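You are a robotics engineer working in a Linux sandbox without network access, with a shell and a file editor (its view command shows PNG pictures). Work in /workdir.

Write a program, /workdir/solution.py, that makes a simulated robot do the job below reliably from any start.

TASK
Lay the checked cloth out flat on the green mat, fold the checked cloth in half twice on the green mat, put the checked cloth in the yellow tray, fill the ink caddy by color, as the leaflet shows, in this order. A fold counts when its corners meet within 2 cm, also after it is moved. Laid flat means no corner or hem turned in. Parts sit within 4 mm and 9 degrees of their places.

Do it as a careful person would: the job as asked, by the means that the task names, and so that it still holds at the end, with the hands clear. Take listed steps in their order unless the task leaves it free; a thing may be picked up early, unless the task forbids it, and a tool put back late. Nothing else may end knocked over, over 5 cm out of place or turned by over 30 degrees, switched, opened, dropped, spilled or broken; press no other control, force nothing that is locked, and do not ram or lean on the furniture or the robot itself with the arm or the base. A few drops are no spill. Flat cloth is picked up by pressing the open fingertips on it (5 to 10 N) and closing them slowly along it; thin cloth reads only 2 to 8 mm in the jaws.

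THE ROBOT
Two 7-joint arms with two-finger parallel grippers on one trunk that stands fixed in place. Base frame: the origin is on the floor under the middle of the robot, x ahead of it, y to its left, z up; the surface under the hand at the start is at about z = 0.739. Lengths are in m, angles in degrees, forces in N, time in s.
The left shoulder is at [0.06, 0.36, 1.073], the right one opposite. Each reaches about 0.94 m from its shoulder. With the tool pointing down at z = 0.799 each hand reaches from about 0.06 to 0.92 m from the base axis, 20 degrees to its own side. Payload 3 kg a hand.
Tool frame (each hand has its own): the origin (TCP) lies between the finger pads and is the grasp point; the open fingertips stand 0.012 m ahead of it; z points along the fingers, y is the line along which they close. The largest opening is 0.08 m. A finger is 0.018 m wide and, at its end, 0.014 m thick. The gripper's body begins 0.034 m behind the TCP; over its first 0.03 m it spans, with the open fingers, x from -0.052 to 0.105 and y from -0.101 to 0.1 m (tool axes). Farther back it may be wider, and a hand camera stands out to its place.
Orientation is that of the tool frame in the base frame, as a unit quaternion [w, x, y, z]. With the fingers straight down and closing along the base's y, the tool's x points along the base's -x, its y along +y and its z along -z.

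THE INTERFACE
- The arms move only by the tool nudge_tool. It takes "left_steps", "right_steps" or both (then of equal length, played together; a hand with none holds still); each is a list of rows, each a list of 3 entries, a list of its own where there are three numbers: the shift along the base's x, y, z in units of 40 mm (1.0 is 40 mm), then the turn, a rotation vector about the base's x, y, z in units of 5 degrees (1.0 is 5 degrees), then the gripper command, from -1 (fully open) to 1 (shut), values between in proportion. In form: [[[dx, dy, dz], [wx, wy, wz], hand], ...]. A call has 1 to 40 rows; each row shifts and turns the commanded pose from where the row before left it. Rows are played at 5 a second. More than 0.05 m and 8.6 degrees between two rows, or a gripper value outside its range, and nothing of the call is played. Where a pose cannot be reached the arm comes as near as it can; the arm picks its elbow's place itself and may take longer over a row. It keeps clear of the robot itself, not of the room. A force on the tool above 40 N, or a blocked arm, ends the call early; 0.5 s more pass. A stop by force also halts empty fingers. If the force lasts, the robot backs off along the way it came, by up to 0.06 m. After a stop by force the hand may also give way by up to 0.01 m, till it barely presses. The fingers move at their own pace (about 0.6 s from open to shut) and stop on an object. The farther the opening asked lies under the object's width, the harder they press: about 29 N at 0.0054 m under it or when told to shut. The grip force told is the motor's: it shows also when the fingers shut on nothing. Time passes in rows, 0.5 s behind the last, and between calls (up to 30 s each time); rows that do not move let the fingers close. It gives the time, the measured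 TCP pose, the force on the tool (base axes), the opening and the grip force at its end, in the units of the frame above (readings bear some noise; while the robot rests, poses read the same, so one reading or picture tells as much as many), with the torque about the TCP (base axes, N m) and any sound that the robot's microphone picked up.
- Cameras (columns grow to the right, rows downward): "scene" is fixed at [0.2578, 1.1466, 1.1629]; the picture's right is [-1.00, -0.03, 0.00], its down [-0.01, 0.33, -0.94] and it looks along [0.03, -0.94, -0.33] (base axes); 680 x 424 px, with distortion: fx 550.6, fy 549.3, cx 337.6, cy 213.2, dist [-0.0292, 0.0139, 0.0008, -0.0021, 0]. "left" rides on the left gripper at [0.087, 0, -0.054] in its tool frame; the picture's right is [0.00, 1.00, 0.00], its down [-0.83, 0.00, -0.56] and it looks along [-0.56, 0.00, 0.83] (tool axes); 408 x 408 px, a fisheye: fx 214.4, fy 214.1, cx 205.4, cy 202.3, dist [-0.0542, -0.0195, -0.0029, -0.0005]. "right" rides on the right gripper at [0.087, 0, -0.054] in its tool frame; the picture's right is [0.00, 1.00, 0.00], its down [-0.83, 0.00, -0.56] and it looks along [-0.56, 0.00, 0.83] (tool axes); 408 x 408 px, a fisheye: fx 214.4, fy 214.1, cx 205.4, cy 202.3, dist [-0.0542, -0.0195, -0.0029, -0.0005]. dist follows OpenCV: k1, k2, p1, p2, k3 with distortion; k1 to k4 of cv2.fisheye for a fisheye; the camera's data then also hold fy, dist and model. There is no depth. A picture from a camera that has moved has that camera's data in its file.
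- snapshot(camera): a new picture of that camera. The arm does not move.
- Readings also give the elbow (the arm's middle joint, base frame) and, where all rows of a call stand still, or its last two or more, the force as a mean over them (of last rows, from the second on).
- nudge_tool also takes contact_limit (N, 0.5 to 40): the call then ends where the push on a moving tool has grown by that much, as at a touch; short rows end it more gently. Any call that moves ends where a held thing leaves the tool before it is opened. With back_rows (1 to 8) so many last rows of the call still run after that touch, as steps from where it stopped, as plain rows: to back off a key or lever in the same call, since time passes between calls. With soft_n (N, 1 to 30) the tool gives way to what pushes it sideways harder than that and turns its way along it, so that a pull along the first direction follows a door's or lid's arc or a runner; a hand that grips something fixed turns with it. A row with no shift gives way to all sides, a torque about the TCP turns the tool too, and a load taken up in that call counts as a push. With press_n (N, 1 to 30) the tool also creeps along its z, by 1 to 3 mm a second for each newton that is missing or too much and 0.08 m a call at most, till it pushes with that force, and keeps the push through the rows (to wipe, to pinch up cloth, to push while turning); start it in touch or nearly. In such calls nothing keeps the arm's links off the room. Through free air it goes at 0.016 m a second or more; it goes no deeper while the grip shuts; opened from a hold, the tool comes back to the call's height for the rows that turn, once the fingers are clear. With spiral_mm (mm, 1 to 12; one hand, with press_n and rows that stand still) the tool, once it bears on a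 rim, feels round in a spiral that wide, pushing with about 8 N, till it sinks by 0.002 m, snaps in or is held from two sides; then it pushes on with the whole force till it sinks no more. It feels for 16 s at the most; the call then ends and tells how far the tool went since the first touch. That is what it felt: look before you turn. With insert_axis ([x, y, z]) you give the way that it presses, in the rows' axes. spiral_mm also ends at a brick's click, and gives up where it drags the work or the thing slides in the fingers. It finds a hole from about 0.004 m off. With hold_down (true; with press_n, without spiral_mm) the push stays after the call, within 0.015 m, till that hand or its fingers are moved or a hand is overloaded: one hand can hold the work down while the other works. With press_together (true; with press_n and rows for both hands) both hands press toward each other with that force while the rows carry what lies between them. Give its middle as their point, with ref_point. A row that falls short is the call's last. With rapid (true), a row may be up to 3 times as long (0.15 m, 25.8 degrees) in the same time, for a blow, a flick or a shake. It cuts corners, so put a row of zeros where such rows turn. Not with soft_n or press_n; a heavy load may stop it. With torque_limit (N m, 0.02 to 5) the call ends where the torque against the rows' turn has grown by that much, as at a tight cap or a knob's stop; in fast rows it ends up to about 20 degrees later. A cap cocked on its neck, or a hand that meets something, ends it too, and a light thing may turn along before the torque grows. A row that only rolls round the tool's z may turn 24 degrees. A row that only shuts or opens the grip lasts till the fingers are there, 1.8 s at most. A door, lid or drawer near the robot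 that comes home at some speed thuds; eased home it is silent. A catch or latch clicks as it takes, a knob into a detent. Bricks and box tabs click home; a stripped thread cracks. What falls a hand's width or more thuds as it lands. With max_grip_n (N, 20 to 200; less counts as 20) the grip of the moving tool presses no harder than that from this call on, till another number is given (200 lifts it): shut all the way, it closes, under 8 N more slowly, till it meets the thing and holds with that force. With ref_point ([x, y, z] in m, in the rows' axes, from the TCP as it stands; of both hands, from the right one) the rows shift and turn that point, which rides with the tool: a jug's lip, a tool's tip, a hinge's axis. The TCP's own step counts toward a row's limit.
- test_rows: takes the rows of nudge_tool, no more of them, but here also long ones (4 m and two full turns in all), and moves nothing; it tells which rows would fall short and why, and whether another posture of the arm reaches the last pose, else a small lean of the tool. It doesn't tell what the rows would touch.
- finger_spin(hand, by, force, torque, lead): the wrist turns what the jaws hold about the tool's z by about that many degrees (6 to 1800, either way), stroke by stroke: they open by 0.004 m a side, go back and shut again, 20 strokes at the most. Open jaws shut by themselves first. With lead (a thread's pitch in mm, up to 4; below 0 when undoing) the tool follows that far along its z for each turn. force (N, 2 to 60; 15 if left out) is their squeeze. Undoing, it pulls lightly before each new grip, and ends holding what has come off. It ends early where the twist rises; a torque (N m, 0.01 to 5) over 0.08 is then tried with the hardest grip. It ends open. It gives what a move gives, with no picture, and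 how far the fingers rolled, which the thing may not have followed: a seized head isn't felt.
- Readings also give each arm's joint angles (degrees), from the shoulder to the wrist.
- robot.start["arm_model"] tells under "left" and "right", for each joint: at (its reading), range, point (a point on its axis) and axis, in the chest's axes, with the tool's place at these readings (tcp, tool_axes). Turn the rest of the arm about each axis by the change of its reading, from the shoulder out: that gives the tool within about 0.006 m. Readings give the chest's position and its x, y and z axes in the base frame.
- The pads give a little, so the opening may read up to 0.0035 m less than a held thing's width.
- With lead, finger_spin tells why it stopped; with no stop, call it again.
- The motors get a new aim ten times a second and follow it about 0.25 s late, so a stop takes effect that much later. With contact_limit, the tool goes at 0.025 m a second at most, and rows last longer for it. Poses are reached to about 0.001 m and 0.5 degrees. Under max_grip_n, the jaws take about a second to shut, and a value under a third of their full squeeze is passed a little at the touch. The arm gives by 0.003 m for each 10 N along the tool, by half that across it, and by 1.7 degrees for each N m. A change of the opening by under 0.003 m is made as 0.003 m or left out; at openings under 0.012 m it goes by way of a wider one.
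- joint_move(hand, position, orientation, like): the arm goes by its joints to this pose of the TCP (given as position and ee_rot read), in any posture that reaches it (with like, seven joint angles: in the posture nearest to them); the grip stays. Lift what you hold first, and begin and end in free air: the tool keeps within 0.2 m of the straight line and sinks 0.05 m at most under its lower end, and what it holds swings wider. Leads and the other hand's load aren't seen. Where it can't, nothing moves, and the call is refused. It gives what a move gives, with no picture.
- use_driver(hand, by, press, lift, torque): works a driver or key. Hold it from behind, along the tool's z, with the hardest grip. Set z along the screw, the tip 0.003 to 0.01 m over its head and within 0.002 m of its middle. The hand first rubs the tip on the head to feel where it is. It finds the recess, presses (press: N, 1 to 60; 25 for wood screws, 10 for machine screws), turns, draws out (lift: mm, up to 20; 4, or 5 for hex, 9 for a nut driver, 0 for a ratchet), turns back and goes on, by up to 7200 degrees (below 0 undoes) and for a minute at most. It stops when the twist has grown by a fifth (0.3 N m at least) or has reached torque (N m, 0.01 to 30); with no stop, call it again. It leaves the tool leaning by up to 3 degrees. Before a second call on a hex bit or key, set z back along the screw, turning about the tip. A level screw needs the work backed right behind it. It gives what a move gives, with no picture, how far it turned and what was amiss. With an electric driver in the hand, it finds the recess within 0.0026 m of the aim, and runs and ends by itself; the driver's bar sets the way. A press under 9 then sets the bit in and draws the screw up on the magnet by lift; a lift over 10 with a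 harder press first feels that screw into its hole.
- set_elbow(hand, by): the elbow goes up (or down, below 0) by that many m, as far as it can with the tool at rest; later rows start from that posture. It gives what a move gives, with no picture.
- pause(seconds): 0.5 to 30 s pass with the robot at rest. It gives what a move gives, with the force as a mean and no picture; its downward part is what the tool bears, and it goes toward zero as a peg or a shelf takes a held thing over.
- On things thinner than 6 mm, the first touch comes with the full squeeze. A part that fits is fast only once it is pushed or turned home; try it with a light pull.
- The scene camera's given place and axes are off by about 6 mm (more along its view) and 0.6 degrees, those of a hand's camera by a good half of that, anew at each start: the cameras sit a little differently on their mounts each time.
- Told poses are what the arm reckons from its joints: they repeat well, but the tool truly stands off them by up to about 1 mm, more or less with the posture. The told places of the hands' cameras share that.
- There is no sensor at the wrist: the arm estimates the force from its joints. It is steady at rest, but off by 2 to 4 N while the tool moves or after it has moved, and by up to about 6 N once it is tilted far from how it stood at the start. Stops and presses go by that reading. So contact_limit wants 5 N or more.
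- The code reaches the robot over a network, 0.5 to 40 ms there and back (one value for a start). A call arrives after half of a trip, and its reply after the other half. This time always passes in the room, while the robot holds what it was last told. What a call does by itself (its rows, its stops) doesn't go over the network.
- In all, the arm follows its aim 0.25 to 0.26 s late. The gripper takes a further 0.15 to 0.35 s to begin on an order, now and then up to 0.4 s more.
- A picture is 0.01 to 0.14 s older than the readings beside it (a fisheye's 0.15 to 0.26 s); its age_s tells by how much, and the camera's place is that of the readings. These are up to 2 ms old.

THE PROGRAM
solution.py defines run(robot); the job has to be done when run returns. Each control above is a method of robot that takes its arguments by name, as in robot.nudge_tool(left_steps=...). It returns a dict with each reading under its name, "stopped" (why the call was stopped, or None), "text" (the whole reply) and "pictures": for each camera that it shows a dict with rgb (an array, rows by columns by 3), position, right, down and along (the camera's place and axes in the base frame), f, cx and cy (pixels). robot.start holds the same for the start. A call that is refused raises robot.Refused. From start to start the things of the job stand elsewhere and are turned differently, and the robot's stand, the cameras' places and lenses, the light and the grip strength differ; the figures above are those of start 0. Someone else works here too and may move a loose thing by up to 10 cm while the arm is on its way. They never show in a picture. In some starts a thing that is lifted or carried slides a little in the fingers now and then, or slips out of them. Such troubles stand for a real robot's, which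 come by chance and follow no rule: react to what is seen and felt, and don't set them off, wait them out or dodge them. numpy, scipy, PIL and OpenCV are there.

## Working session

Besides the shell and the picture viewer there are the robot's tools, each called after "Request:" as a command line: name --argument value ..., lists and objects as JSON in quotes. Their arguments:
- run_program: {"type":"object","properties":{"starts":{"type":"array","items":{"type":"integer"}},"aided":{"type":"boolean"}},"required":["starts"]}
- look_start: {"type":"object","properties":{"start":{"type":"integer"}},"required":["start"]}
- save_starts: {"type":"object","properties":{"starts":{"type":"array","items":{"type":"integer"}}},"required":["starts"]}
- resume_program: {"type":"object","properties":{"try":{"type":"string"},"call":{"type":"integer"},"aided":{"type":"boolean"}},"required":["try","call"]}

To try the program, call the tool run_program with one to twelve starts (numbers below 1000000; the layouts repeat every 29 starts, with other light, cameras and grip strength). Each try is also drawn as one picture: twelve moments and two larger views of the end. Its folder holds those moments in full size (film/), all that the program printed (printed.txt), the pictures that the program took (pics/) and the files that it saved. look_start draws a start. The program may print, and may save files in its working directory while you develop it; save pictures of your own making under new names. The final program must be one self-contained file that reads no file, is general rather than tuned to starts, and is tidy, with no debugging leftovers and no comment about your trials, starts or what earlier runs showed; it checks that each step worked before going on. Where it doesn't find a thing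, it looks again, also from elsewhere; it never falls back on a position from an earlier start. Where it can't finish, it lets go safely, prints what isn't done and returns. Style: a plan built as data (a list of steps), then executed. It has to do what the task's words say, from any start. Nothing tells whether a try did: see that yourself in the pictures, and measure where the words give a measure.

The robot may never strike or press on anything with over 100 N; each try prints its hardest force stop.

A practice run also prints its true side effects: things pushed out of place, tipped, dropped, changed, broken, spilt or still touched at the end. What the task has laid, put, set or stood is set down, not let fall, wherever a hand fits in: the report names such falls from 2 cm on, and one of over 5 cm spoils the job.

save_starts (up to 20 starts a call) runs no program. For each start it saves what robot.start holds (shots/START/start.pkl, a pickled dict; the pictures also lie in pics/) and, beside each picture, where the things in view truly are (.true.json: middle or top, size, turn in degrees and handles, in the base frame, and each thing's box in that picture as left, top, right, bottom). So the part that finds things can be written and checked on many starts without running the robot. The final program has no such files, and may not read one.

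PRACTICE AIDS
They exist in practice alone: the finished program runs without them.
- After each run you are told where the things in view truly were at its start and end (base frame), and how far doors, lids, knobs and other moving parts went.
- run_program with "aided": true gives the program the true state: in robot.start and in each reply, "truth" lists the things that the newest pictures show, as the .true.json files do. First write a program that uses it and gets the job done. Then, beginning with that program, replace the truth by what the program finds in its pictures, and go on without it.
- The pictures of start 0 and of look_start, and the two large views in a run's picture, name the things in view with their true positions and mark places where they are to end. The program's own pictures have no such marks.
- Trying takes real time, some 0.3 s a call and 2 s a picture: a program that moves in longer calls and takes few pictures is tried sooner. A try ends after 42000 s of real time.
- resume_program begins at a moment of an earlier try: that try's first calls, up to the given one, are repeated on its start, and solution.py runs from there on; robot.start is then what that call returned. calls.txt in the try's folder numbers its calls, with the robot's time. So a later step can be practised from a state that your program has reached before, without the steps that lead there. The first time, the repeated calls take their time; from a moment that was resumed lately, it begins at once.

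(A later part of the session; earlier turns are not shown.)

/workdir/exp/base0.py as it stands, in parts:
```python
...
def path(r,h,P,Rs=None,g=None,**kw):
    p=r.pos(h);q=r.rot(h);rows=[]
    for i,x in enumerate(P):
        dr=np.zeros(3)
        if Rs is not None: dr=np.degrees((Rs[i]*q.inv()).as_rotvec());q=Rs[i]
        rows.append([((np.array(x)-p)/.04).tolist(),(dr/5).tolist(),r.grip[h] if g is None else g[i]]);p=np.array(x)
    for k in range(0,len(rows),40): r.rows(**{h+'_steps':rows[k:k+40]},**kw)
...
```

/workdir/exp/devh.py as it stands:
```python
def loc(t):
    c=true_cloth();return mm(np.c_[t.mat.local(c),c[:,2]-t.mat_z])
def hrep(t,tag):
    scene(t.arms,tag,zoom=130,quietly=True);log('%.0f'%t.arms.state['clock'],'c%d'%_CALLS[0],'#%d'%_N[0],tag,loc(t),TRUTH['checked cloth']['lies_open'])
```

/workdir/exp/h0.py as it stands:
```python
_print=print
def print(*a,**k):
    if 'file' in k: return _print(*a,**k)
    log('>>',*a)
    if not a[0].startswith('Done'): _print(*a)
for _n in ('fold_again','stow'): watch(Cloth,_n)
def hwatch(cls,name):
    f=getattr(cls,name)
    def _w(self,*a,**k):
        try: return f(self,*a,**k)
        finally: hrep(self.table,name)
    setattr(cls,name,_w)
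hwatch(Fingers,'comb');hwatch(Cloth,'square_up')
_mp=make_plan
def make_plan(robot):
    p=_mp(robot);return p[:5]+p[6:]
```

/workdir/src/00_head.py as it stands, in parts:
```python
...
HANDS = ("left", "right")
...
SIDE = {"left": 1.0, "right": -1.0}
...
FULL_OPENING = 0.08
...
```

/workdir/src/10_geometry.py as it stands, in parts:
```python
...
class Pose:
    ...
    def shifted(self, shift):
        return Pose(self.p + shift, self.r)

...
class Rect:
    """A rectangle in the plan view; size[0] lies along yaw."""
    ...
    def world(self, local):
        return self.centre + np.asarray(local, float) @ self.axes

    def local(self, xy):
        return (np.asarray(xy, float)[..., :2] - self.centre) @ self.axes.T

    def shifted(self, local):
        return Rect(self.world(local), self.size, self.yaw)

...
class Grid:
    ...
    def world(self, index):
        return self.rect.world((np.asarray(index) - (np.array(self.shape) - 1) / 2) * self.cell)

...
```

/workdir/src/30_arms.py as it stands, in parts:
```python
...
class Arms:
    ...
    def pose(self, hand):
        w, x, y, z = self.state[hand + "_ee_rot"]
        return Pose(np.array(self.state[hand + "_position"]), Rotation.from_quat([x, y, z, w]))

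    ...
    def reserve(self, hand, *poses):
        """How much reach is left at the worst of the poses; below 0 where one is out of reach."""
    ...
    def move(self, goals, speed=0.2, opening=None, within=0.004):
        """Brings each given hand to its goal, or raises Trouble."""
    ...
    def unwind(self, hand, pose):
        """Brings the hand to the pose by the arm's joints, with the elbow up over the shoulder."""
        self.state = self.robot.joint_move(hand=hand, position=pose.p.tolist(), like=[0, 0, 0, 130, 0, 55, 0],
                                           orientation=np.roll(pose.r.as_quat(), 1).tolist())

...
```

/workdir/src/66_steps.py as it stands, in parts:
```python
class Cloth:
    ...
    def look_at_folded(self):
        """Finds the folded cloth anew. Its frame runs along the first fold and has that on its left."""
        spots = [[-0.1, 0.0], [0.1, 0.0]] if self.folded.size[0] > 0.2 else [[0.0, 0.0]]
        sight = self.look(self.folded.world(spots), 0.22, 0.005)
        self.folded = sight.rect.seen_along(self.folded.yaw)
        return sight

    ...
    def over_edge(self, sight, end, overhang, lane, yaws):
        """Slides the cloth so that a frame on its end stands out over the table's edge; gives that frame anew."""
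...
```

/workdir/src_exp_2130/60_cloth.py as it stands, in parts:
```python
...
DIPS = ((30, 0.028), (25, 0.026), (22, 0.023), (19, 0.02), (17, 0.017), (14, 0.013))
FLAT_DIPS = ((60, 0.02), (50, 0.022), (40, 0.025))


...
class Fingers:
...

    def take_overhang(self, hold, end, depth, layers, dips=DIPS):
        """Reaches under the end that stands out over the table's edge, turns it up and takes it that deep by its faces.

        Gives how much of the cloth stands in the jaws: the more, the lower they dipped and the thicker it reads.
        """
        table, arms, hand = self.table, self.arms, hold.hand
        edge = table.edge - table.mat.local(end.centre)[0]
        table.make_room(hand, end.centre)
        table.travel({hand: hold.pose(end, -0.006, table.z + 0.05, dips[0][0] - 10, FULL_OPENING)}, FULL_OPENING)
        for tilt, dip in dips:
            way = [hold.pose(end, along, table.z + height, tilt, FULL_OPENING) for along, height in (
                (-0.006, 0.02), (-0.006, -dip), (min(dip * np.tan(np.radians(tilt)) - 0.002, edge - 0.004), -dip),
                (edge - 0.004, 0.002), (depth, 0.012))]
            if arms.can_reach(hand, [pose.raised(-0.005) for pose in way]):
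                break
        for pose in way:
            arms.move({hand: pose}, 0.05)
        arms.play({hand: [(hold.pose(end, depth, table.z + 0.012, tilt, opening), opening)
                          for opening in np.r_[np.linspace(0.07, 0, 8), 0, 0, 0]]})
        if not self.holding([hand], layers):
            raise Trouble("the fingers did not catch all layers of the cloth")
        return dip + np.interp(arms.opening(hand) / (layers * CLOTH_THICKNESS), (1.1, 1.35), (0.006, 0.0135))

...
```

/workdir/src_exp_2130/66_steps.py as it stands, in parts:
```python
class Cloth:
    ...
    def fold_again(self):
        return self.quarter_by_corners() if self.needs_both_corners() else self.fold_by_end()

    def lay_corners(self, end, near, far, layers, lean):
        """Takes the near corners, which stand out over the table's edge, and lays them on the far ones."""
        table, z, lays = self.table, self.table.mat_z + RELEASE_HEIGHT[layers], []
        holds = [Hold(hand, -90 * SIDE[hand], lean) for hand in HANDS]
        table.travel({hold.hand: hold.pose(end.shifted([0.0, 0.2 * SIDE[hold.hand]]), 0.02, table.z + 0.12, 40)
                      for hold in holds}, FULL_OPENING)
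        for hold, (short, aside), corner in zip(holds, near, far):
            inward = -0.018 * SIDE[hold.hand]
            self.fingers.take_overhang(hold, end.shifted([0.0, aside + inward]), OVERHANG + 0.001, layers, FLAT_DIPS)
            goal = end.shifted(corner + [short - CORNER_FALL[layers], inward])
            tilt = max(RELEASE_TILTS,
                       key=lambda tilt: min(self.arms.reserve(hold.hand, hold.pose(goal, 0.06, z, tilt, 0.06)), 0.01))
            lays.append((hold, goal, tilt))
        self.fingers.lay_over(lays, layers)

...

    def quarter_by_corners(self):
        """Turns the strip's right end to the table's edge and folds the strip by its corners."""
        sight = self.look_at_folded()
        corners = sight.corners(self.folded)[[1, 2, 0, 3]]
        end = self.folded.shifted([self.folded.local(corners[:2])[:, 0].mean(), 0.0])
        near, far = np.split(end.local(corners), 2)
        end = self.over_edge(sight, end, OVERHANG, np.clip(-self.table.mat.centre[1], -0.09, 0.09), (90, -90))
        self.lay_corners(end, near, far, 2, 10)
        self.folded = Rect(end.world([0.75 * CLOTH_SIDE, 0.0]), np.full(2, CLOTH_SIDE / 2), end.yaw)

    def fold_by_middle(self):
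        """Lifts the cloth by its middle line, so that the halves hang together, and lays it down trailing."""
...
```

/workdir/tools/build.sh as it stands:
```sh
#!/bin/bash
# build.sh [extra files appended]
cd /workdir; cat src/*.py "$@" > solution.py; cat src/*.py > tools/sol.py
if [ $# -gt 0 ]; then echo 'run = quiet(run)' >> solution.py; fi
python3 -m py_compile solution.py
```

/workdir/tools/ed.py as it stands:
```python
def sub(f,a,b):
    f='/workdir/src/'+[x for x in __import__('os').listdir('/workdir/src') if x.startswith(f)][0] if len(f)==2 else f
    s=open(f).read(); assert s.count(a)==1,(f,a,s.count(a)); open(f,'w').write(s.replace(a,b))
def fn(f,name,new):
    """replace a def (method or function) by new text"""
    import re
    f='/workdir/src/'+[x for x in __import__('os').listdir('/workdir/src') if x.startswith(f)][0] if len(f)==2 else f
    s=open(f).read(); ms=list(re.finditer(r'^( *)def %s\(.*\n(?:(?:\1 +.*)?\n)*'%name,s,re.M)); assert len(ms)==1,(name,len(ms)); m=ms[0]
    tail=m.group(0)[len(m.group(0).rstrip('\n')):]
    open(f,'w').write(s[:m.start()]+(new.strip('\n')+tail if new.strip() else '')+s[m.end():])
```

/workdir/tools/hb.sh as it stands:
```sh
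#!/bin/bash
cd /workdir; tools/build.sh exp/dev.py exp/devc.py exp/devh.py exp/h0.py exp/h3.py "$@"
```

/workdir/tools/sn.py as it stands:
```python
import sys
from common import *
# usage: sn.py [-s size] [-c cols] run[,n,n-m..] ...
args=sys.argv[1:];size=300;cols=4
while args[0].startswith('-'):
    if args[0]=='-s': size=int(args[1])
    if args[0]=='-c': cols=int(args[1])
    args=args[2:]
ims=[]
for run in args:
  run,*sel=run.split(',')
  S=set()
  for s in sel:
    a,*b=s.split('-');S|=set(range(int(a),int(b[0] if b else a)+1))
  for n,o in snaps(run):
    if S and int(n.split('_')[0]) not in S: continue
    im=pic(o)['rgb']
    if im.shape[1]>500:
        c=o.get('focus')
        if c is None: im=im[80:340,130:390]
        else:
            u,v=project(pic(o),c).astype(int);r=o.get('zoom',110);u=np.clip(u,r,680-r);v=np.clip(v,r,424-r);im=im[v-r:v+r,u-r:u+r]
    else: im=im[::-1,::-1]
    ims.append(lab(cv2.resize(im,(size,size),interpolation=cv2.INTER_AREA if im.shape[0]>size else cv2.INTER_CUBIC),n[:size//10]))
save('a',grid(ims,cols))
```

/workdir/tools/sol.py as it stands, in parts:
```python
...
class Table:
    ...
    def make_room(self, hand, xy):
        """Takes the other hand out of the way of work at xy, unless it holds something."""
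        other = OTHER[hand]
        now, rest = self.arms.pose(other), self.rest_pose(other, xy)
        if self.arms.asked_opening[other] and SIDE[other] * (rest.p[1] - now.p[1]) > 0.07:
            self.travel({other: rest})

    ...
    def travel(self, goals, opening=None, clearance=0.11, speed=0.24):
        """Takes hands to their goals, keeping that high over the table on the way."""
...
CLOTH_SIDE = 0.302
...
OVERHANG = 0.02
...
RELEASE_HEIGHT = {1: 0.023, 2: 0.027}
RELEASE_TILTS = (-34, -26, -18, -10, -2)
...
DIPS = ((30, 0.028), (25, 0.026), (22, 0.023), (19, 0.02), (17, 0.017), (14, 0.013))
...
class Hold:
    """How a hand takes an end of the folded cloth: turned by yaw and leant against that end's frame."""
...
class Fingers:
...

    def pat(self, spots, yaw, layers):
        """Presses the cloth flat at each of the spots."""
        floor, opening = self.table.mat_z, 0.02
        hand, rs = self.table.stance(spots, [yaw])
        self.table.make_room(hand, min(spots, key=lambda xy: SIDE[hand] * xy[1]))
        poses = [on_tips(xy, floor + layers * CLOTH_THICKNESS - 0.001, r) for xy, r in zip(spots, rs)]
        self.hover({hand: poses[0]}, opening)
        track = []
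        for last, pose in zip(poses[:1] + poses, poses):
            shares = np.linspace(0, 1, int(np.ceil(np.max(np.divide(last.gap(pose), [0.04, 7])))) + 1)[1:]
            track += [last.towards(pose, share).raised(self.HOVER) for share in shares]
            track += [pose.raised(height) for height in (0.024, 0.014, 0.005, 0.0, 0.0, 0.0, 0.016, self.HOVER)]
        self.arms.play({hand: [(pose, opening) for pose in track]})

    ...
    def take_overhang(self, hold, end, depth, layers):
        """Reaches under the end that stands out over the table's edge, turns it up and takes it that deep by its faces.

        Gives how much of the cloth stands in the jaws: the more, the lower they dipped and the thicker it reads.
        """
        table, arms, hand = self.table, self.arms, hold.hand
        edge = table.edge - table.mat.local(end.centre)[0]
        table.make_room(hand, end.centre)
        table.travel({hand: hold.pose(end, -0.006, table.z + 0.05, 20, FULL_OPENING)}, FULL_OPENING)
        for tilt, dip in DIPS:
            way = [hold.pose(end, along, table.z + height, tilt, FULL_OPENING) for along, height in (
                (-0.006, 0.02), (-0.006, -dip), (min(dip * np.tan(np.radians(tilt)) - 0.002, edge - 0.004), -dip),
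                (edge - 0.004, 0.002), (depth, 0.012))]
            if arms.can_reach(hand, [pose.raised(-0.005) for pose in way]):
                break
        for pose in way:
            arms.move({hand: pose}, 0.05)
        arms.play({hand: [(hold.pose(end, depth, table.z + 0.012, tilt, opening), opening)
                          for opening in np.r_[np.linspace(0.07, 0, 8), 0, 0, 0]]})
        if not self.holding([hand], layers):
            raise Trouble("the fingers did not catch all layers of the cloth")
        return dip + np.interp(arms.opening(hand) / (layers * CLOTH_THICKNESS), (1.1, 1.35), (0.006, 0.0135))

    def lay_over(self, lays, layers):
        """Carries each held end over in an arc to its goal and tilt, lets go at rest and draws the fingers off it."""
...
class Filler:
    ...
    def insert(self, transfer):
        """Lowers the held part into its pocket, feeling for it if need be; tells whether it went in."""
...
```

```bash
cd /workdir; cp src_exp_2130/*.py src/; python3 - <<'E'
import sys; sys.path.insert(0,'tools')
from ed import *
sub('60','FLAT_DIPS = ((60, 0.02), (50, 0.022), (40, 0.025))\n','')
sub('60','layers, dips=DIPS):','layers):')
sub('60','dips[0][0] - 10','20')
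sub('60','in dips:','in DIPS:')
sub('66',', layers, FLAT_DIPS)',', layers)')
sub('66','inward = -0.018 * SIDE[hold.hand]','inward = -0.02 * SIDE[hold.hand]')
sub('66','0.02, table.z + 0.12, 40)','0.02, table.z + 0.12, 20)')
fn('66','quarter_by_corners','''
    def quarter_by_corners(self):
        """Turns the strip's right end to the table's edge and folds the strip by its corners."""
        sight = self.look_at_folded()
        corners = sight.corners(self.folded)[[1, 2, 0, 3]]
        end = self.folded.shifted([self.folded.local(corners[:2])[:, 0].mean(), 0.0])
        near, far = np.split(end.local(corners), 2)
        end = self.over_edge(sight, end, OVERHANG, np.clip(-self.table.mat.centre[1], -0.09, 0.09), (90, -90))
        self.lay_corners(end, near, far, 2, 8)
        self.folded = Rect(end.world([0.75 * CLOTH_SIDE, 0.0]), np.full(2, CLOTH_SIDE / 2), end.yaw)
''')
E
sed -n 145,200p src/66_steps.py; tools/hb.sh; python3 -c "
print([29*k+r for k in range(40,46) for r in (4,15)])"
```

```text
    def lay_flat(self):
        self.bring_onto_mat()
        self.square_up()

    def needs_both_corners(self):
        """Creased cloth does not hang straight: it is folded by its corners, if both arms have room to take them."""
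        spots = {hand: self.table.mat.world([self.table.edge - OVERHANG, HOME[1] + 0.12 * SIDE[hand]]) for hand in HANDS}
        return self.creased and all(self.arms.distance(hand, xy) > 0.37 for hand, xy in spots.items())

    def fold_once(self):
        return self.halve_by_corners() if self.needs_both_corners() else self.fold_by_middle()

    def fold_again(self):
        return self.quarter_by_corners() if self.needs_both_corners() else self.fold_by_end()

    def lay_corners(self, end, near, far, layers, lean):
        """Takes the near corners, which stand out over the table's edge, and lays them on the far ones."""
        table, z, lays = self.table, self.table.mat_z + RELEASE_HEIGHT[layers], []
        holds = [Hold(hand, -90 * SIDE[hand], lean) for hand in HANDS]
        table.travel({hold.hand: hold.pose(end.shifted([0.0, 0.2 * SIDE[hold.hand]]), 0.02, table.z + 0.12, 20)
                      for hold in holds}, FULL_OPENING)
        for hold, (short, aside), corner in zip(holds, near, far):
            inward = -0.02 * SIDE[hold.hand]
            self.fingers.take_overhang(hold, end.shifted([0.0, aside + inward]), OVERHANG + 0.001, layers)
            goal = end.shifted(corner + [short - CORNER_FALL[layers], inward])
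            tilt = max(RELEASE_TILTS,
                       key=lambda tilt: min(self.arms.reserve(hold.hand, hold.pose(goal, 0.06, z, tilt, 0.06)), 0.01))
            lays.append((hold, goal, tilt))
        self.fingers.lay_over(lays, layers)

    def halve_by_corners(self):
        """Slides the near hem out over the table's edge and folds the cloth by its corners."""
        end = self.table.mat.shifted([self.table.edge - OVERHANG, HOME[1]])
        self.folded = Rect(end.world([0.75 * CLOTH_SIDE, 0.0]), np.array([1.0, 0.5]) * CLOTH_SIDE, end.yaw + 90)
        self.square_up(NEAR, OVERHANG - self.table.edge, 0.06)
        near = [[0.002, (CLOTH_SIDE / 2 - 0.004) * SIDE[hand]] for hand in HANDS]
        self.lay_corners(end, near, end.local(self.look_at_mat().hem_corners(FAR)), 1, 0)
        self.fingers.pat(end.world([[CLOTH_SIDE / 2 + 0.008, y] for y in np.linspace(0.12, -0.12, 4)]), end.yaw, 2)

    def quarter_by_corners(self):
        """Turns the strip's right end to the table's edge and folds the strip by its corners."""
        sight = self.look_at_folded()
        corners = sight.corners(self.folded)[[1, 2, 0, 3]]
        end = self.folded.shifted([self.folded.local(corners[:2])[:, 0].mean(), 0.0])
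        near, far = np.split(end.local(corners), 2)
        end = self.over_edge(sight, end, OVERHANG, np.clip(-self.table.mat.centre[1], -0.09, 0.09), (90, -90))
        self.lay_corners(end, near, far, 2, 8)
        self.folded = Rect(end.world([0.75 * CLOTH_SIDE, 0.0]), np.full(2, CLOTH_SIDE / 2), end.yaw)

    def fold_by_middle(self):
        """Lifts the cloth by its middle line, so that the halves hang together, and lays it down trailing."""
        table, fingers, mat = self.table, self.fingers, self.table.mat
        piece = self.look_at_mat().rect
        lane = Rect(mat.world(HOME + [np.clip(0.565 - mat.centre[0], -0.015, 0.065), 0.0]), MAT_SIZE, mat.yaw)
        self.folded = Rect(lane.world([-0.03, 0.0]), np.array([1.0, 0.5]) * CLOTH_SIDE, lane.yaw + 90)
        aside = {hand: 0.086 * SIDE[hand] for hand in HANDS}
[1164, 1175, 1193, 1204, 1222, 1233, 1251, 1262, 1280, 1291, 1309, 1320]
```

Request:
resume_program --try "185_start33" --call 155 --aided true

```text
start 33: the program ran to its end; ended at 472 s after 123 calls; force stops 0; side effects: ink cloth is still touched; picture: runs/191_start33/film.png
truly, at the start (base frame, m): checked cloth middle [0.459, 0.283, 0.761], its own corners [[0.43, 0.4, 0.743], [0.415, 0.201, 0.745], [0.528, 0.315, 0.743], [0.445, 0.331, 0.752]], 25% lying open; green mat top [0.61, -0.038, 0.744], turned -83.0 degrees; yellow tray top [0.729, 0.317, 0.746], turned -102.0 degrees; pink ink cube middle [0.5, -0.355, 0.753], turned -6.0 degrees; pink dauber middle [0.592, -0.385, 0.768], turned -74.0 degrees; pink ink refill middle [0.61, -0.32, 0.772], turned -174.0 degrees; yellow ink cube middle [0.474, -0.425, 0.753], turned 15.0 degrees; yellow dauber middle [0.569, -0.329, 0.768], turned -80.0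 degrees; yellow ink refill middle [0.499, -0.478, 0.772], turned 162.0 degrees; blue ink cube middle [0.558, -0.269, 0.753], turned 104.0 degrees; blue dauber middle [0.641, -0.384, 0.768], turned 95.0 degrees; blue ink refill middle [0.518, -0.402, 0.772], turned 6.0 degrees; oak ink caddy middle [0.744, -0.349, 0.753], turned -83.0 degrees; yellow tray middle [0.729, 0.317, 0.756], turned -102.0 degrees; ink caddy leaflet middle [0.929, -0.032, 0.875], turned -89.0 degrees
truly, at the end (base frame, m): checked cloth middle [0.536, -0.011, 0.758], its own corners [[0.69, -0.062, 0.745], [0.687, -0.064, 0.747], [0.451, -0.092, 0.821], [0.452, -0.086, 0.815]], 40% lying open; green mat top [0.61, -0.038, 0.744], turned -83.0 degrees; yellow tray top [0.729, 0.317, 0.746], turned -102.0 degrees; pink ink cube middle [0.5, -0.355, 0.753], turned -6.0 degrees; blue dauber middle [0.641, -0.384, 0.768], turned 95.0 degrees; oak ink caddy middle [0.744, -0.349, 0.753], turned -83.0 degrees; yellow tray middle [0.729, 0.317, 0.756], turned -102.0 degrees
CRASH Refused('row 1 steps farther than a row can; nothing moved') [('_pl', 2243), ('play', 356), ('call', 68), ('_answer', 54)]
```

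```bash
cd /workdir; cut -c1-200 runs/191*/log.txt
```

```text
   sight [2, 3] at [3,21] size [297,291] yaw -0.5 area 0.96 gaps [1,1,1,4]
304 c17 #4 slide 11.8 sides [293, 294, 297, 294] top 8 0.98
304 c18 #5 square_up [[71,185,2],[-223,179,-3],[-220,-119,-10],[74,-108,1]] 0.98
   sight [6, 7] at [-56,28] size [258,294] yaw 0.2 area 0.84 gaps [3,2,7,9]
      seen [[-222,177],[-222,-117]] [[71,188],[75,-109]]
343 c42 #8 take_overhang 1.9 sides [296, 284, 293, 294] top 29 0.98
   tilt 30
      take_overhang [[69,189,2],[-214,172,29],[-220,-119,-10],[74,-108,1]]
357 c53 #10 take_overhang 1.9 1.9 sides [296, 283, 286, 286] top 29 0.96
   tilt 30
      take_overhang [[68,189,2],[-214,172,29],[-213,-114,26],[72,-108,1]]
363 c56 #12 pre [[71,192,2],[62,182,40],[60,-107,41],[72,-108,1]] 0.5
      tips [[50,167],[54,-89]] [-34, -18]
371 c61 #14 lay_over HALF [[-2,3,-2],[-8,1,-3]] top 15 0.51
      lay_over [[72,192,1],[74,189,3],[80,-109,4],[72,-108,1]]
389 c66 #15 pat HALF [[-2,3,-2],[-7,2,-3]] top 10 0.51
   sight [16, 17] at [4,35] size [144,293] yaw 1.2 area 0.47 gaps [1,5,1,1]
True
   sight [18, 19] at [4,35] size [145,295] yaw 1.2 area 0.48 gaps [2,5,1,1]
416 c82 #20 slide HALF [[3,1,-2],[1,8,-2]] top 11 0.5
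   sight [21] at [-57,38] size [258,146] yaw 1.9 area 0.42 gaps [6,4,1,1]
   follow [-1,4] 1.8
      over_edge [[82,-29,1],[79,-30,3],[-213,-44,0],[-212,-36,-2]]
      seen [[-228,107],[-223,-40]] [[66,110],[80,-28]]
455 c104 #22 take_overhang 2.6 HALF [[4,1,-2],[3,7,-1]] top 28 0.49
   tilt 31
      take_overhang [[82,-29,1],[78,-30,3],[-218,-41,-1],[-215,-35,-2]]
469 c116 #24 take_overhang 2.6 3.0 HALF [[3,2,-2],[1,5,-5]] top 28 0.49
   tilt 26
      take_overhang [[76,-33,1],[73,-34,3],[-210,-37,28],[-209,-32,23]]
   !! 471.4 lay_over._c.carry right hand out of reach, approached as far as the arm can: row 8 (row 8: joint 3 at its end (1 is at the shoul
471 c119 #26 pre [[76,-33,1],[73,-34,3],[-164,-36,77],[-163,-31,72]] 0.4
      tips [[-153,88],[-159,-18]] [17, 18]
471 c122 #28 lay_over 2.6 2.6 HALF [[3,2,-2],[2,6,-6]] top 89 0.4
471 c123 #29 fold_again 2.6 2.6 HALF [[3,2,-2],[2,6,-6]] top 89 0.4
>> CRASH Refused('row 1 steps farther than a row can; nothing moved') [('_pl', 2243), ('play', 356), ('call', 68), ('_answer', 54)]
```

```bash
cd /workdir; python3 - <<'E'
import re
for l in open('runs/191_start33/moves.txt'):
    js=re.findall(r"\('(left|right)', (\d+),.*?(\[[-\d., ]+\])\)(?= \(| \[)",l)
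    print(l.split()[0],l.split()[1],l.split()[2][-40:],[(h[0],j) for h,n,j in js])
E
```

```text
281.4 414 make_room.travel.move.glide [('l', '[9.7, 42.2, 11.5, 90.3, -10.3, 48.5, -28.2]')]
284.3 415 make_room.travel.move.glide [('l', '[-9.0, -37.1, -0.6, 162.6, -0.4, 54.5, 0.0]')]
285.6 416 look_from.travel.move.glide [('r', '[17.1, 47.2, 3.1, 80.4, -2.6, 52.8, -45.7]')]
288.4 418 look_from.travel.move.glide [('r', '[33.2, 35.0, -3.4, 85.5, 7.2, 70.5, 20.8]')]
290.0 419 look_from.travel.move.glide [('r', '[31.9, 48.6, -5.4, 61.9, 3.2, 67.8, 20.7]')]
293.8 422 square_up.travel.move.glide [('l', '[16.6, 11.2, 9.1, 137.2, -3.0, 31.9, -55.6]'), ('r', '[11.5, 11.6, 7.9, 136.4, -2.6, 32.2, -74.9]')]
295.1 423 hover.travel.move.glide [('l', '[21.3, 20.4, 8.9, 132.4, -7.2, 27.5, -47.9]'), ('r', '[18.8, 20.1, 5.7, 132.5, -4.5, 27.8, -68.1]')]
296.4 424 hover.travel.move.glide [('l', '[21.9, 27.3, 7.8, 130.8, -8.9, 22.6, -46.8]'), ('r', '[18.7, 27.0, 5.2, 131.4, -5.6, 21.4, -67.6]')]
297.4 425 slide.land.move.glide [('l', '[23.0, 30.0, 6.6, 130.3, -10.2, 20.0, -45.6]'), ('r', '[19.6, 29.8, 4.3, 130.3, -6.6, 20.3, -66.7]')]
299.0 427 slide.land.touch_down.glide [('l', '[23.2, 31.3, 6.3, 129.7, -10.5, 19.4, -45.4]')]
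300.5 430 slide.land.touch_down.glide [('r', '[19.7, 31.0, 4.1, 129.8, -6.9, 19.5, -66.5]')]
302.6 434 square_up._w.slide.drag [('l', '[27.6, 25.4, 5.7, 142.9, -11.9, 11.8, -39.4]'), ('r', '[22.5, 24.8, 3.8, 144.0, -8.1, 11.0, -62.2]')]
303.5 435 slide.lift.move.glide [('l', '[26.1, 21.0, 7.5, 144.4, -10.6, 14.8, -40.0]'), ('r', '[21.0, 20.5, 5.4, 145.4, -7.3, 14.2, -63.1]')]
304.9 437 make_room.travel.move.glide [('l', '[22.5, 9.0, 12.4, 146.3, -4.5, 24.7, -44.4]')]
308.5 439 make_room.travel.move.glide [('l', '[-8.7, -36.7, -1.0, 162.3, -0.3, 54.5, 0.2]')]
309.8 439 look_from.travel.move.glide [('r', '[18.2, 8.3, 9.2, 147.2, -2.9, 24.4, -66.2]')]
313.4 441 look_from.travel.move.glide [('r', '[30.4, 35.1, 0.3, 85.3, 4.8, 70.8, 21.6]')]
314.9 442 look_from.travel.move.glide [('r', '[29.6, 48.7, -2.0, 61.4, 1.1, 68.2, 21.4]')]
317.3 444 lay_corners.travel.move.glide [('l', '[0.1, 4.2, 12.4, 122.5, -0.8, 53.4, 22.4]')]
320.8 446 lay_corners.travel.move.glide [('l', '[0.3, -2.4, 12.3, 137.0, -13.3, 26.9, -60.1]')]
324.4 448 lay_corners.travel.move.glide [('l', '[-12.3, -8.4, 39.0, 165.6, -55.9, 7.2, -1.0]'), ('r', '[14.3, -2.2, -7.6, 162.0, -74.2, 0.0, -15.6]')]
326.4 449 make_room.travel.move.glide [('r', '[32.9, -2.6, -19.7, 137.9, -6.8, 24.7, -77.6]')]
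329.9 451 make_room.travel.move.glide [('r', '[30.6, 4.4, -17.6, 122.3, 1.7, 53.7, 6.4]')]
331.8 452 make_room.travel.move.glide [('r', '[21.3, -39.0, -16.1, 162.8, -12.2, 55.8, 9.4]')]
333.2 453 take_overhang.travel.move.glide [('l', '[-11.3, 8.2, 44.8, 151.8, -70.7, 19.1, 16.0]')]
334.5 454 take_overhang.travel.move.glide [('l', '[-7.9, 16.7, 40.4, 148.3, -85.0, 22.3, 27.5]')]
335.7 455 _w.take_overhang.move.glide [('l', '[-2.1, 21.2, 38.7, 147.6, -107.7, 32.6, 51.7]')]
337.2 455 _w.take_overhang.move.glide [('l', '[0.5, 31.2, 35.8, 144.0, -114.9, 38.3, 56.5]')]
338.3 456 _w.take_overhang.move.glide [('l', '[-0.4, 31.9, 34.5, 141.8, -115.0, 36.9, 54.0]')]
339.5 458 _w.take_overhang.move.glide [('l', '[-1.5, 26.2, 35.9, 143.8, -110.2, 33.8, 50.7]')]
340.4 460 _w.take_overhang.move.glide [('l', '[-2.4, 24.2, 36.1, 144.0, -107.8, 31.9, 48.0]')]
343.1 465 _w._t._w.take_overhang [('l', '[0.4, 26.6, 37.1, 146.2, -111.5, 36.4, 55.5]')]
346.8 473 take_overhang.travel.move.glide [('r', '[30.0, 6.1, -10.5, 153.8, -78.3, 3.5, 1.2]')]
348.1 475 take_overhang.travel.move.glide [('r', '[30.3, 13.9, -11.0, 147.2, -101.4, 1.9, 24.5]')]
349.3 478 _w.take_overhang.move.glide [('r', '[27.3, 16.7, -1.1, 145.1, -137.7, 14.0, 66.4]')]
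350.8 481 _w.take_overhang.move.glide [('r', '[24.3, 25.7, 2.9, 141.5, -144.3, 18.7, 72.9]')]
351.9 484 _w.take_overhang.move.glide [('r', '[24.3, 26.9, 1.9, 138.6, -142.8, 17.6, 70.4]')]
353.1 487 _w.take_overhang.move.glide [('r', '[25.0, 21.9, 0.3, 140.3, -139.1, 14.4, 66.7]')]
354.0 489 _w.take_overhang.move.glide [('r', '[25.5, 20.6, -0.9, 140.3, -137.3, 13.2, 63.8]')]
356.8 495 _w._t._w.take_overhang [('r', '[26.1, 21.4, 1.4, 144.2, -141.7, 17.5, 71.4]')]
363.2 517 _w.lay_over._c.carry [('l', '[-10.9, 67.3, 42.8, 71.3, -24.2, 85.0, -53.0]'), ('r', '[7.2, 54.4, 17.2, 78.8, -10.4, 66.5, -71.3]')]
365.1 523 lay_corners._w._w.lay_over [('l', '[-10.9, 67.5, 42.8, 70.8, -24.0, 85.5, -53.2]'), ('r', '[7.4, 54.2, 17.0, 79.5, -10.8, 65.6, -71.1]')]
370.1 527 lay_corners._w._w.lay_over [('l', '[-6.0, 71.9, 41.4, 55.9, -23.4, 93.2, -56.2]'), ('r', '[8.9, 59.9, 16.5, 66.9, -10.6, 72.5, -71.8]')]
371.4 528 lay_over.lift.move.glide [('l', '[-7.0, 67.1, 42.4, 57.7, -21.7, 96.2, -55.3]'), ('r', '[8.3, 55.0, 17.2, 68.2, -9.9, 76.1, -71.7]')]
375.6 530 make_room.travel.move.glide [('l', '[-73.0, -40.6, 45.8, 155.2, 32.5, 60.1, -25.9]')]
379.1 532 hover.travel.move.glide [('r', '[43.1, 37.4, 1.8, 101.5, -1.6, 41.2, 39.0]')]
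380.5 533 hover.travel.move.glide [('r', '[43.1, 42.6, 1.7, 100.3, -1.8, 37.3, 39.0]')]
388.6 544 fold_once.halve_by_corners._w.pat [('r', '[23.8, 28.8, 0.5, 127.4, -0.7, 23.5, 18.7]')]
390.0 546 look_from.travel.move.glide [('r', '[23.6, 19.7, 0.8, 128.7, -0.6, 31.2, 18.6]')]
391.5 546 look_from.travel.move.glide [('r', '[20.3, 40.4, 1.9, 83.9, 2.2, 67.4, 14.4]')]
393.5 548 look_from.travel.move.glide [('r', '[34.3, 54.7, 3.7, 58.5, -0.6, 71.3, 30.4]')]
395.7 549 look_from.travel.move.glide [('r', '[21.9, 41.2, 0.3, 82.7, 3.3, 67.4, 13.9]')]
397.7 551 look_from.travel.move.glide [('r', '[36.9, 50.7, 0.7, 65.1, -1.9, 62.9, 31.7]')]
403.8 554 hover.travel.move.glide [('r', '[3.7, 43.0, 32.7, 100.5, -30.9, 46.0, -136.0]')]
405.1 555 hover.travel.move.glide [('r', '[5.6, 47.9, 30.0, 99.3, -33.6, 42.3, -134.5]')]
406.1 556 slide.land.move.glide [('r', '[6.4, 50.1, 29.0, 98.4, -34.7, 41.0, -134.4]')]
407.6 559 slide.land.touch_down.glide [('r', '[6.4, 50.8, 28.7, 98.4, -35.1, 39.7, -134.2]')]
414.6 577 turn_about._w.slide.drag [('r', '[22.8, 38.2, 12.7, 116.6, -16.9, 26.6, -48.2]')]
415.5 579 slide.lift.move.glide [('r', '[21.8, 34.8, 14.0, 117.8, -15.8, 29.1, -48.9]')]
416.9 581 look_from.travel.move.glide [('r', '[19.3, 26.2, 17.4, 119.5, -12.4, 35.9, -51.2]')]
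420.4 583 look_from.travel.move.glide [('r', '[28.9, 35.3, 3.5, 89.8, 3.5, 65.7, 23.7]')]
422.9 585 lay_corners.travel.move.glide [('l', '[-100.1, -26.1, 96.9, 120.9, 30.3, 59.7, 7.9]')]
426.9 587 lay_corners.travel.move.glide [('l', '[-60.1, -5.3, 62.8, 137.9, 20.9, 24.7, -97.4]')]
432.8 590 lay_corners.travel.move.glide [('l', '[-23.9, -7.4, 75.4, 168.1, 61.9, -6.8, -93.0]'), ('r', '[-86.7, 38.5, 85.4, 159.2, -96.1, 25.1, -16.4]')]
434.7 591 make_room.travel.move.glide [('r', '[-84.6, 47.9, 94.3, 133.0, -60.7, 44.4, -54.3]')]
438.6 593 make_room.travel.move.glide [('r', '[-69.3, 22.6, 81.6, 121.6, -26.6, 57.9, 33.6]')]
440.8 595 make_room.travel.move.glide [('r', '[-135.2, 56.3, 129.4, 159.6, -43.2, 70.3, 34.9]')]
442.8 596 take_overhang.travel.move.glide [('l', '[-83.0, -27.4, 129.8, 136.8, 44.0, 10.5, -71.9]')]
443.5 596 take_overhang.travel.move.glide [('l', '[-82.9, -27.6, 129.7, 136.5, 43.9, 10.7, -71.8]')]
444.8 597 take_overhang.travel.move.glide [('l', '[-73.5, -22.5, 131.4, 148.9, 47.6, 1.1, -68.5]')]
446.2 598 take_overhang.travel.move.glide [('l', '[-92.1, -24.8, 150.9, 146.4, 52.1, -5.2, -73.3]')]
447.3 598 _w.take_overhang.move.glide [('l', '[-95.4, -32.5, 159.1, 146.0, 52.6, -19.8, -68.6]')]
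448.9 600 _w.take_overhang.move.glide [('l', '[-99.5, -41.0, 161.5, 144.5, 38.1, -24.9, -53.1]')]
450.0 603 _w.take_overhang.move.glide [('l', '[-100.1, -41.5, 157.6, 144.2, 28.8, -23.5, -47.5]')]
451.1 605 _w.take_overhang.move.glide [('l', '[-94.6, -37.2, 151.0, 146.7, 25.6, -19.8, -45.2]')]
452.1 608 _w.take_overhang.move.glide [('l', '[-93.5, -35.6, 149.3, 147.1, 25.5, -18.6, -46.0]')]
454.8 614 _w._t._w.take_overhang [('l', '[-88.8, -38.7, 150.7, 148.5, 28.8, -20.5, -42.1]')]
459.3 625 take_overhang.travel.move.glide [('r', '[-116.6, -10.7, 151.8, 157.2, -19.1, -8.2, -43.6]')]
460.6 628 take_overhang.travel.move.glide [('r', '[-121.0, -18.6, 155.7, 155.8, -20.5, -15.5, -41.9]')]
461.8 631 _w.take_overhang.move.glide [('r', '[-109.4, -29.1, 147.0, 155.3, -17.7, -26.9, -37.8]')]
463.3 634 _w.take_overhang.move.glide [('r', '[-116.6, -37.8, 157.2, 152.0, -7.7, -32.7, -44.6]')]
464.3 636 _w.take_overhang.move.glide [('r', '[-117.5, -38.5, 155.2, 149.4, -13.4, -31.1, -41.2]')]
465.4 639 _w.take_overhang.move.glide [('r', '[-114.6, -33.3, 150.5, 151.0, -18.4, -27.7, -38.3]')]
466.3 642 _w.take_overhang.move.glide [('r', '[-115.3, -31.3, 150.1, 150.8, -19.8, -25.6, -38.4]')]
469.1 649 _w._t._w.take_overhang [('r', '[-109.0, -34.7, 148.8, 154.9, -14.5, -31.8, -37.2]')]
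471.4 657 _w.lay_over._c.carry [('l', '[-107.2, -21.5, 153.5, 145.3, 16.6, -0.2, -50.2]'), ('r', '[-137.2, -20.8, 163.8, 145.5, -53.4, -8.8, -16.4]')]
```

```bash
cd /workdir; python3 - <<'E'
import sys; sys.path.insert(0,'tools')
from ed import *
fn('66','lay_corners','''
    def lay_corners(self, end, near, far, layers, lean):
        """Takes the near corners, which stand out over the table's edge, and lays them on the far ones."""
        table, z, lays = self.table, self.table.mat_z + RELEASE_HEIGHT[layers], []
        for hand in HANDS:
            table.unwind(hand)
        for hand, (short, aside), corner in zip(HANDS, near, far):
            hold, inward = Hold(hand, -90 * SIDE[hand], lean), -0.02 * SIDE[hand]
            beside = end.shifted([0.0, aside - inward])
            table.make_room(hand, beside.centre)
            table.travel({hand: hold.pose(beside, 0.02, table.z + 0.06, 10, FULL_OPENING)}, FULL_OPENING, 0.06)
            self.fingers.take_overhang(hold, end.shifted([0.0, aside + inward]), OVERHANG + 0.001, layers)
            goal = end.shifted(corner + [short - CORNER_FALL[layers], inward])
            tilt = max(RELEASE_TILTS,
                       key=lambda tilt: min(self.arms.reserve(hand, hold.pose(goal, 0.06, z, tilt, 0.06)), 0.01))
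            lays.append((hold, goal, tilt))
        self.fingers.lay_over(lays, layers)
''')
E
tools/hb.sh
```

```text
(no output)
```

Request:
resume_program --try "185_start33" --call 155 --aided true

```text
start 33: the program ran to its end; ended at 481 s after 130 calls; force stops 0; side effects: none; picture: runs/192_start33/film.png
truly, at the start (base frame, m): checked cloth middle [0.459, 0.283, 0.761], its own corners [[0.43, 0.4, 0.743], [0.415, 0.201, 0.745], [0.528, 0.315, 0.743], [0.445, 0.331, 0.752]], 25% lying open; green mat top [0.61, -0.038, 0.744], turned -83.0 degrees; yellow tray top [0.729, 0.317, 0.746], turned -102.0 degrees; pink ink cube middle [0.5, -0.355, 0.753], turned -6.0 degrees; pink dauber middle [0.592, -0.385, 0.768], turned -74.0 degrees; pink ink refill middle [0.61, -0.32, 0.772], turned -174.0 degrees; yellow ink cube middle [0.474, -0.425, 0.753], turned 15.0 degrees; yellow dauber middle [0.569, -0.329, 0.768], turned -80.0 degrees; yellow ink refill middle [0.499, -0.478, 0.772], turned 162.0 degrees; blue ink cube middle [0.558, -0.269, 0.753], turned 104.0 degrees; blue dauber middle [0.641, -0.384, 0.768], turned 95.0 degrees; blue ink refill middle [0.518, -0.402, 0.772], turned 6.0 degrees; oak ink caddy middle [0.744, -0.349, 0.753], turned -83.0 degrees; yellow tray middle [0.729, 0.317, 0.756], turned -102.0 degrees; ink caddy leaflet middle [0.929, -0.032, 0.875], turned -89.0 degrees
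truly, at the end (base frame, m): checked cloth middle [0.611, -0.003, 0.748], its own corners [[0.695, -0.063, 0.745], [0.695, -0.06, 0.747], [0.702, -0.048, 0.749], [0.692, -0.05, 0.751]], 27% lying open; green mat top [0.61, -0.038, 0.744], turned -83.0 degrees; yellow tray top [0.729, 0.317, 0.746], turned -102.0 degrees; pink ink cube middle [0.5, -0.355, 0.753], turned -6.0 degrees; pink dauber middle [0.592, -0.385, 0.768], turned -74.0 degrees; pink ink refill middle [0.61, -0.32, 0.772], turned -174.0 degrees; yellow ink cube middle [0.474, -0.425, 0.753], turned 15.0 degrees; yellow dauber middle [0.569, -0.329, 0.768], turned -80.0 degrees; yellow ink refill middle [0.499, -0.478, 0.772], turned 162.0 degrees; blue ink cube middle [0.558, -0.269, 0.753], turned 104.0 degrees; blue dauber middle [0.641, -0.384, 0.768], turned 95.0 degrees; blue ink refill middle [0.518, -0.402, 0.772], turned 6.0 degrees; ink caddy leaflet middle [0.929, -0.032, 0.875], turned -89.0 degrees; yellow tray middle [0.729, 0.317, 0.756], turned -102.0 degrees; oak ink caddy middle [0.744, -0.349, 0.753], turned -83.0 degrees
```

```bash
cd /workdir; cut -c1-200 runs/192*/log.txt | grep -v sight; cat > tools/jt.py <<'E'
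import re,sys
for l in open('/workdir/runs/%s/moves.txt'%sys.argv[1]):
    t=float(l.split()[0])
    if len(sys.argv)>2 and not float(sys.argv[2])<=t<=float(sys.argv[3]): continue
    js=re.findall(r"\('(left|right)', (\d+),.*?(\[[-\d., ]+\])\)(?= \(| \[)",l)
    print(t,l.split()[2][-30:].replace('.move.glide',''),*[h[0]+str([round(x) for x in eval(j)]).replace(' ','') for h,n,j in js])
E
python3 tools/jt.py 192_start33 405 470
```

```text
304 c17 #4 slide 11.8 11.8 sides [292, 294, 298, 294] top 8 0.98
304 c18 #5 square_up [[71,185,2],[-223,179,-3],[-219,-120,-10],[75,-107,1]] 0.98
      seen [[-222,177],[-222,-117]] [[71,188],[74,-109]]
339 c42 #8 take_overhang 1.9 sides [294, 284, 294, 294] top 27 0.98
   tilt 30
      take_overhang [[69,188,2],[-214,172,27],[-219,-120,-10],[75,-107,1]]
355 c55 #10 take_overhang 1.9 1.9 sides [295, 284, 288, 286] top 27 0.97
   tilt 30
      take_overhang [[69,188,2],[-214,172,27],[-212,-116,27],[73,-108,1]]
362 c58 #12 pre [[72,192,2],[62,183,41],[58,-107,40],[73,-108,1]] 0.5
      tips [[50,167],[53,-89]] [-34, -18]
370 c63 #14 lay_over HALF [[-1,4,-2],[-4,1,-2]] top 14 0.51
      lay_over [[72,192,1],[74,188,3],[77,-109,3],[73,-108,1]]
387 c68 #15 pat HALF [[-1,4,-2],[-5,3,-2]] top 9 0.51
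True
414 c84 #20 slide HALF [[4,1,-2],[2,5,-2]] top 12 0.5
   follow [2,8] 3.3
      over_edge [[87,-26,1],[83,-26,3],[-209,-48,1],[-207,-43,-1]]
      seen [[-227,102],[-217,-44]] [[66,115],[85,-23]]
444 c104 #22 take_overhang 2.6 HALF [[4,1,-2],[3,3,-1]] top 31 0.5
   tilt 31
      take_overhang [[87,-26,1],[83,-26,3],[-214,-45,0],[-211,-42,-1]]
459 c118 #24 take_overhang 2.6 3.0 HALF [[0,-3,-2],[3,1,-7]] top 30 0.47
   tilt 26
      take_overhang [[69,-36,1],[70,-33,3],[-205,-39,29],[-202,-38,22]]
466 c121 #26 pre [[79,-35,1],[80,-32,3],[65,-20,43],[62,-20,37]] 0.26
      tips [[41,95],[58,-5]] [-33, -18]
474 c126 #28 lay_over ALL4 17 [[8,11,2],[-2,10,4],[0,-3,-2]] x682 top 19 0.27
      lay_over [[81,-34,1],[81,-31,3],[89,-20,5],[79,-21,7]]
474 c127 #29 fold_again ALL4 17 [[8,11,2],[-2,10,4],[0,-3,-2]] x682 top 19 0.27
True
406.0 slide.land.touch_down.glide r[7,51,29,98,-35,40,-133]
412.9 turn_about._w.slide.drag r[23,38,13,116,-17,28,-48]
413.7 slide.lift r[22,35,14,118,-16,30,-49]
415.1 look_from.travel r[20,26,17,119,-13,36,-51]
418.6 look_from.travel r[29,35,4,90,4,66,24]
421.6 make_room.travel r[17,-37,-7,162,-5,54,4]
423.7 _l.lay_corners.unwind.glide l[-31,-19,30,141,11,56,18]
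427.1 _l.lay_corners.unwind.glide r[15,-17,-14,141,-5,56,-7]
431.4 lay_corners.travel l[26,16,6,148,-36,4,-13]
432.1 ake_overhang.travel l[18,10,16,150,-27,8,-21]
433.4 ake_overhang.travel l[42,12,-2,145,-66,10,22]
434.8 ake_overhang.travel l[44,18,-6,141,-79,8,35]
435.9 _w.take_overhang l[50,22,-7,138,-106,16,64]
437.5 _w.take_overhang l[50,30,-6,133,-115,18,76]
438.6 _w.take_overhang l[48,31,-7,131,-115,16,73]
439.8 _w.take_overhang l[49,26,-8,134,-110,15,68]
440.8 _w.take_overhang l[49,25,-9,134,-108,14,64]
443.5 _w._t._w.take_overhang l[52,26,-8,136,-112,18,73]
447.4 lay_corners.travel r[12,16,17,150,2,3,-73]
448.1 ake_overhang.travel r[8,10,22,151,5,8,-75]
449.5 ake_overhang.travel r[55,10,-18,158,-6,-9,-58]
450.8 ake_overhang.travel r[51,18,-14,156,-8,-15,-55]
452.0 _w.take_overhang r[59,27,-20,156,-6,-26,-53]
453.6 _w.take_overhang r[57,37,-18,152,-6,-32,-51]
454.5 _w.take_overhang r[54,37,-17,149,-8,-31,-51]
455.6 _w.take_overhang r[56,31,-19,152,-7,-28,-52]
456.6 _w.take_overhang r[55,29,-19,151,-8,-25,-53]
459.3 _w._t._w.take_overhang r[58,32,-18,155,-6,-31,-52]
465.6 _w.lay_over._c.carry l[-1,63,31,72,-4,75,-55] r[10,60,22,71,-8,67,-70]
467.5 lay_corners._w._w.lay_over l[0,63,31,71,-3,76,-55] r[9,60,22,71,-8,67,-70]
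```

```bash
cd /workdir/tools; python3 sn.py -s 480 -c 3 192_start33,9,11,13,23,25,27
```

```text
(no output)
```

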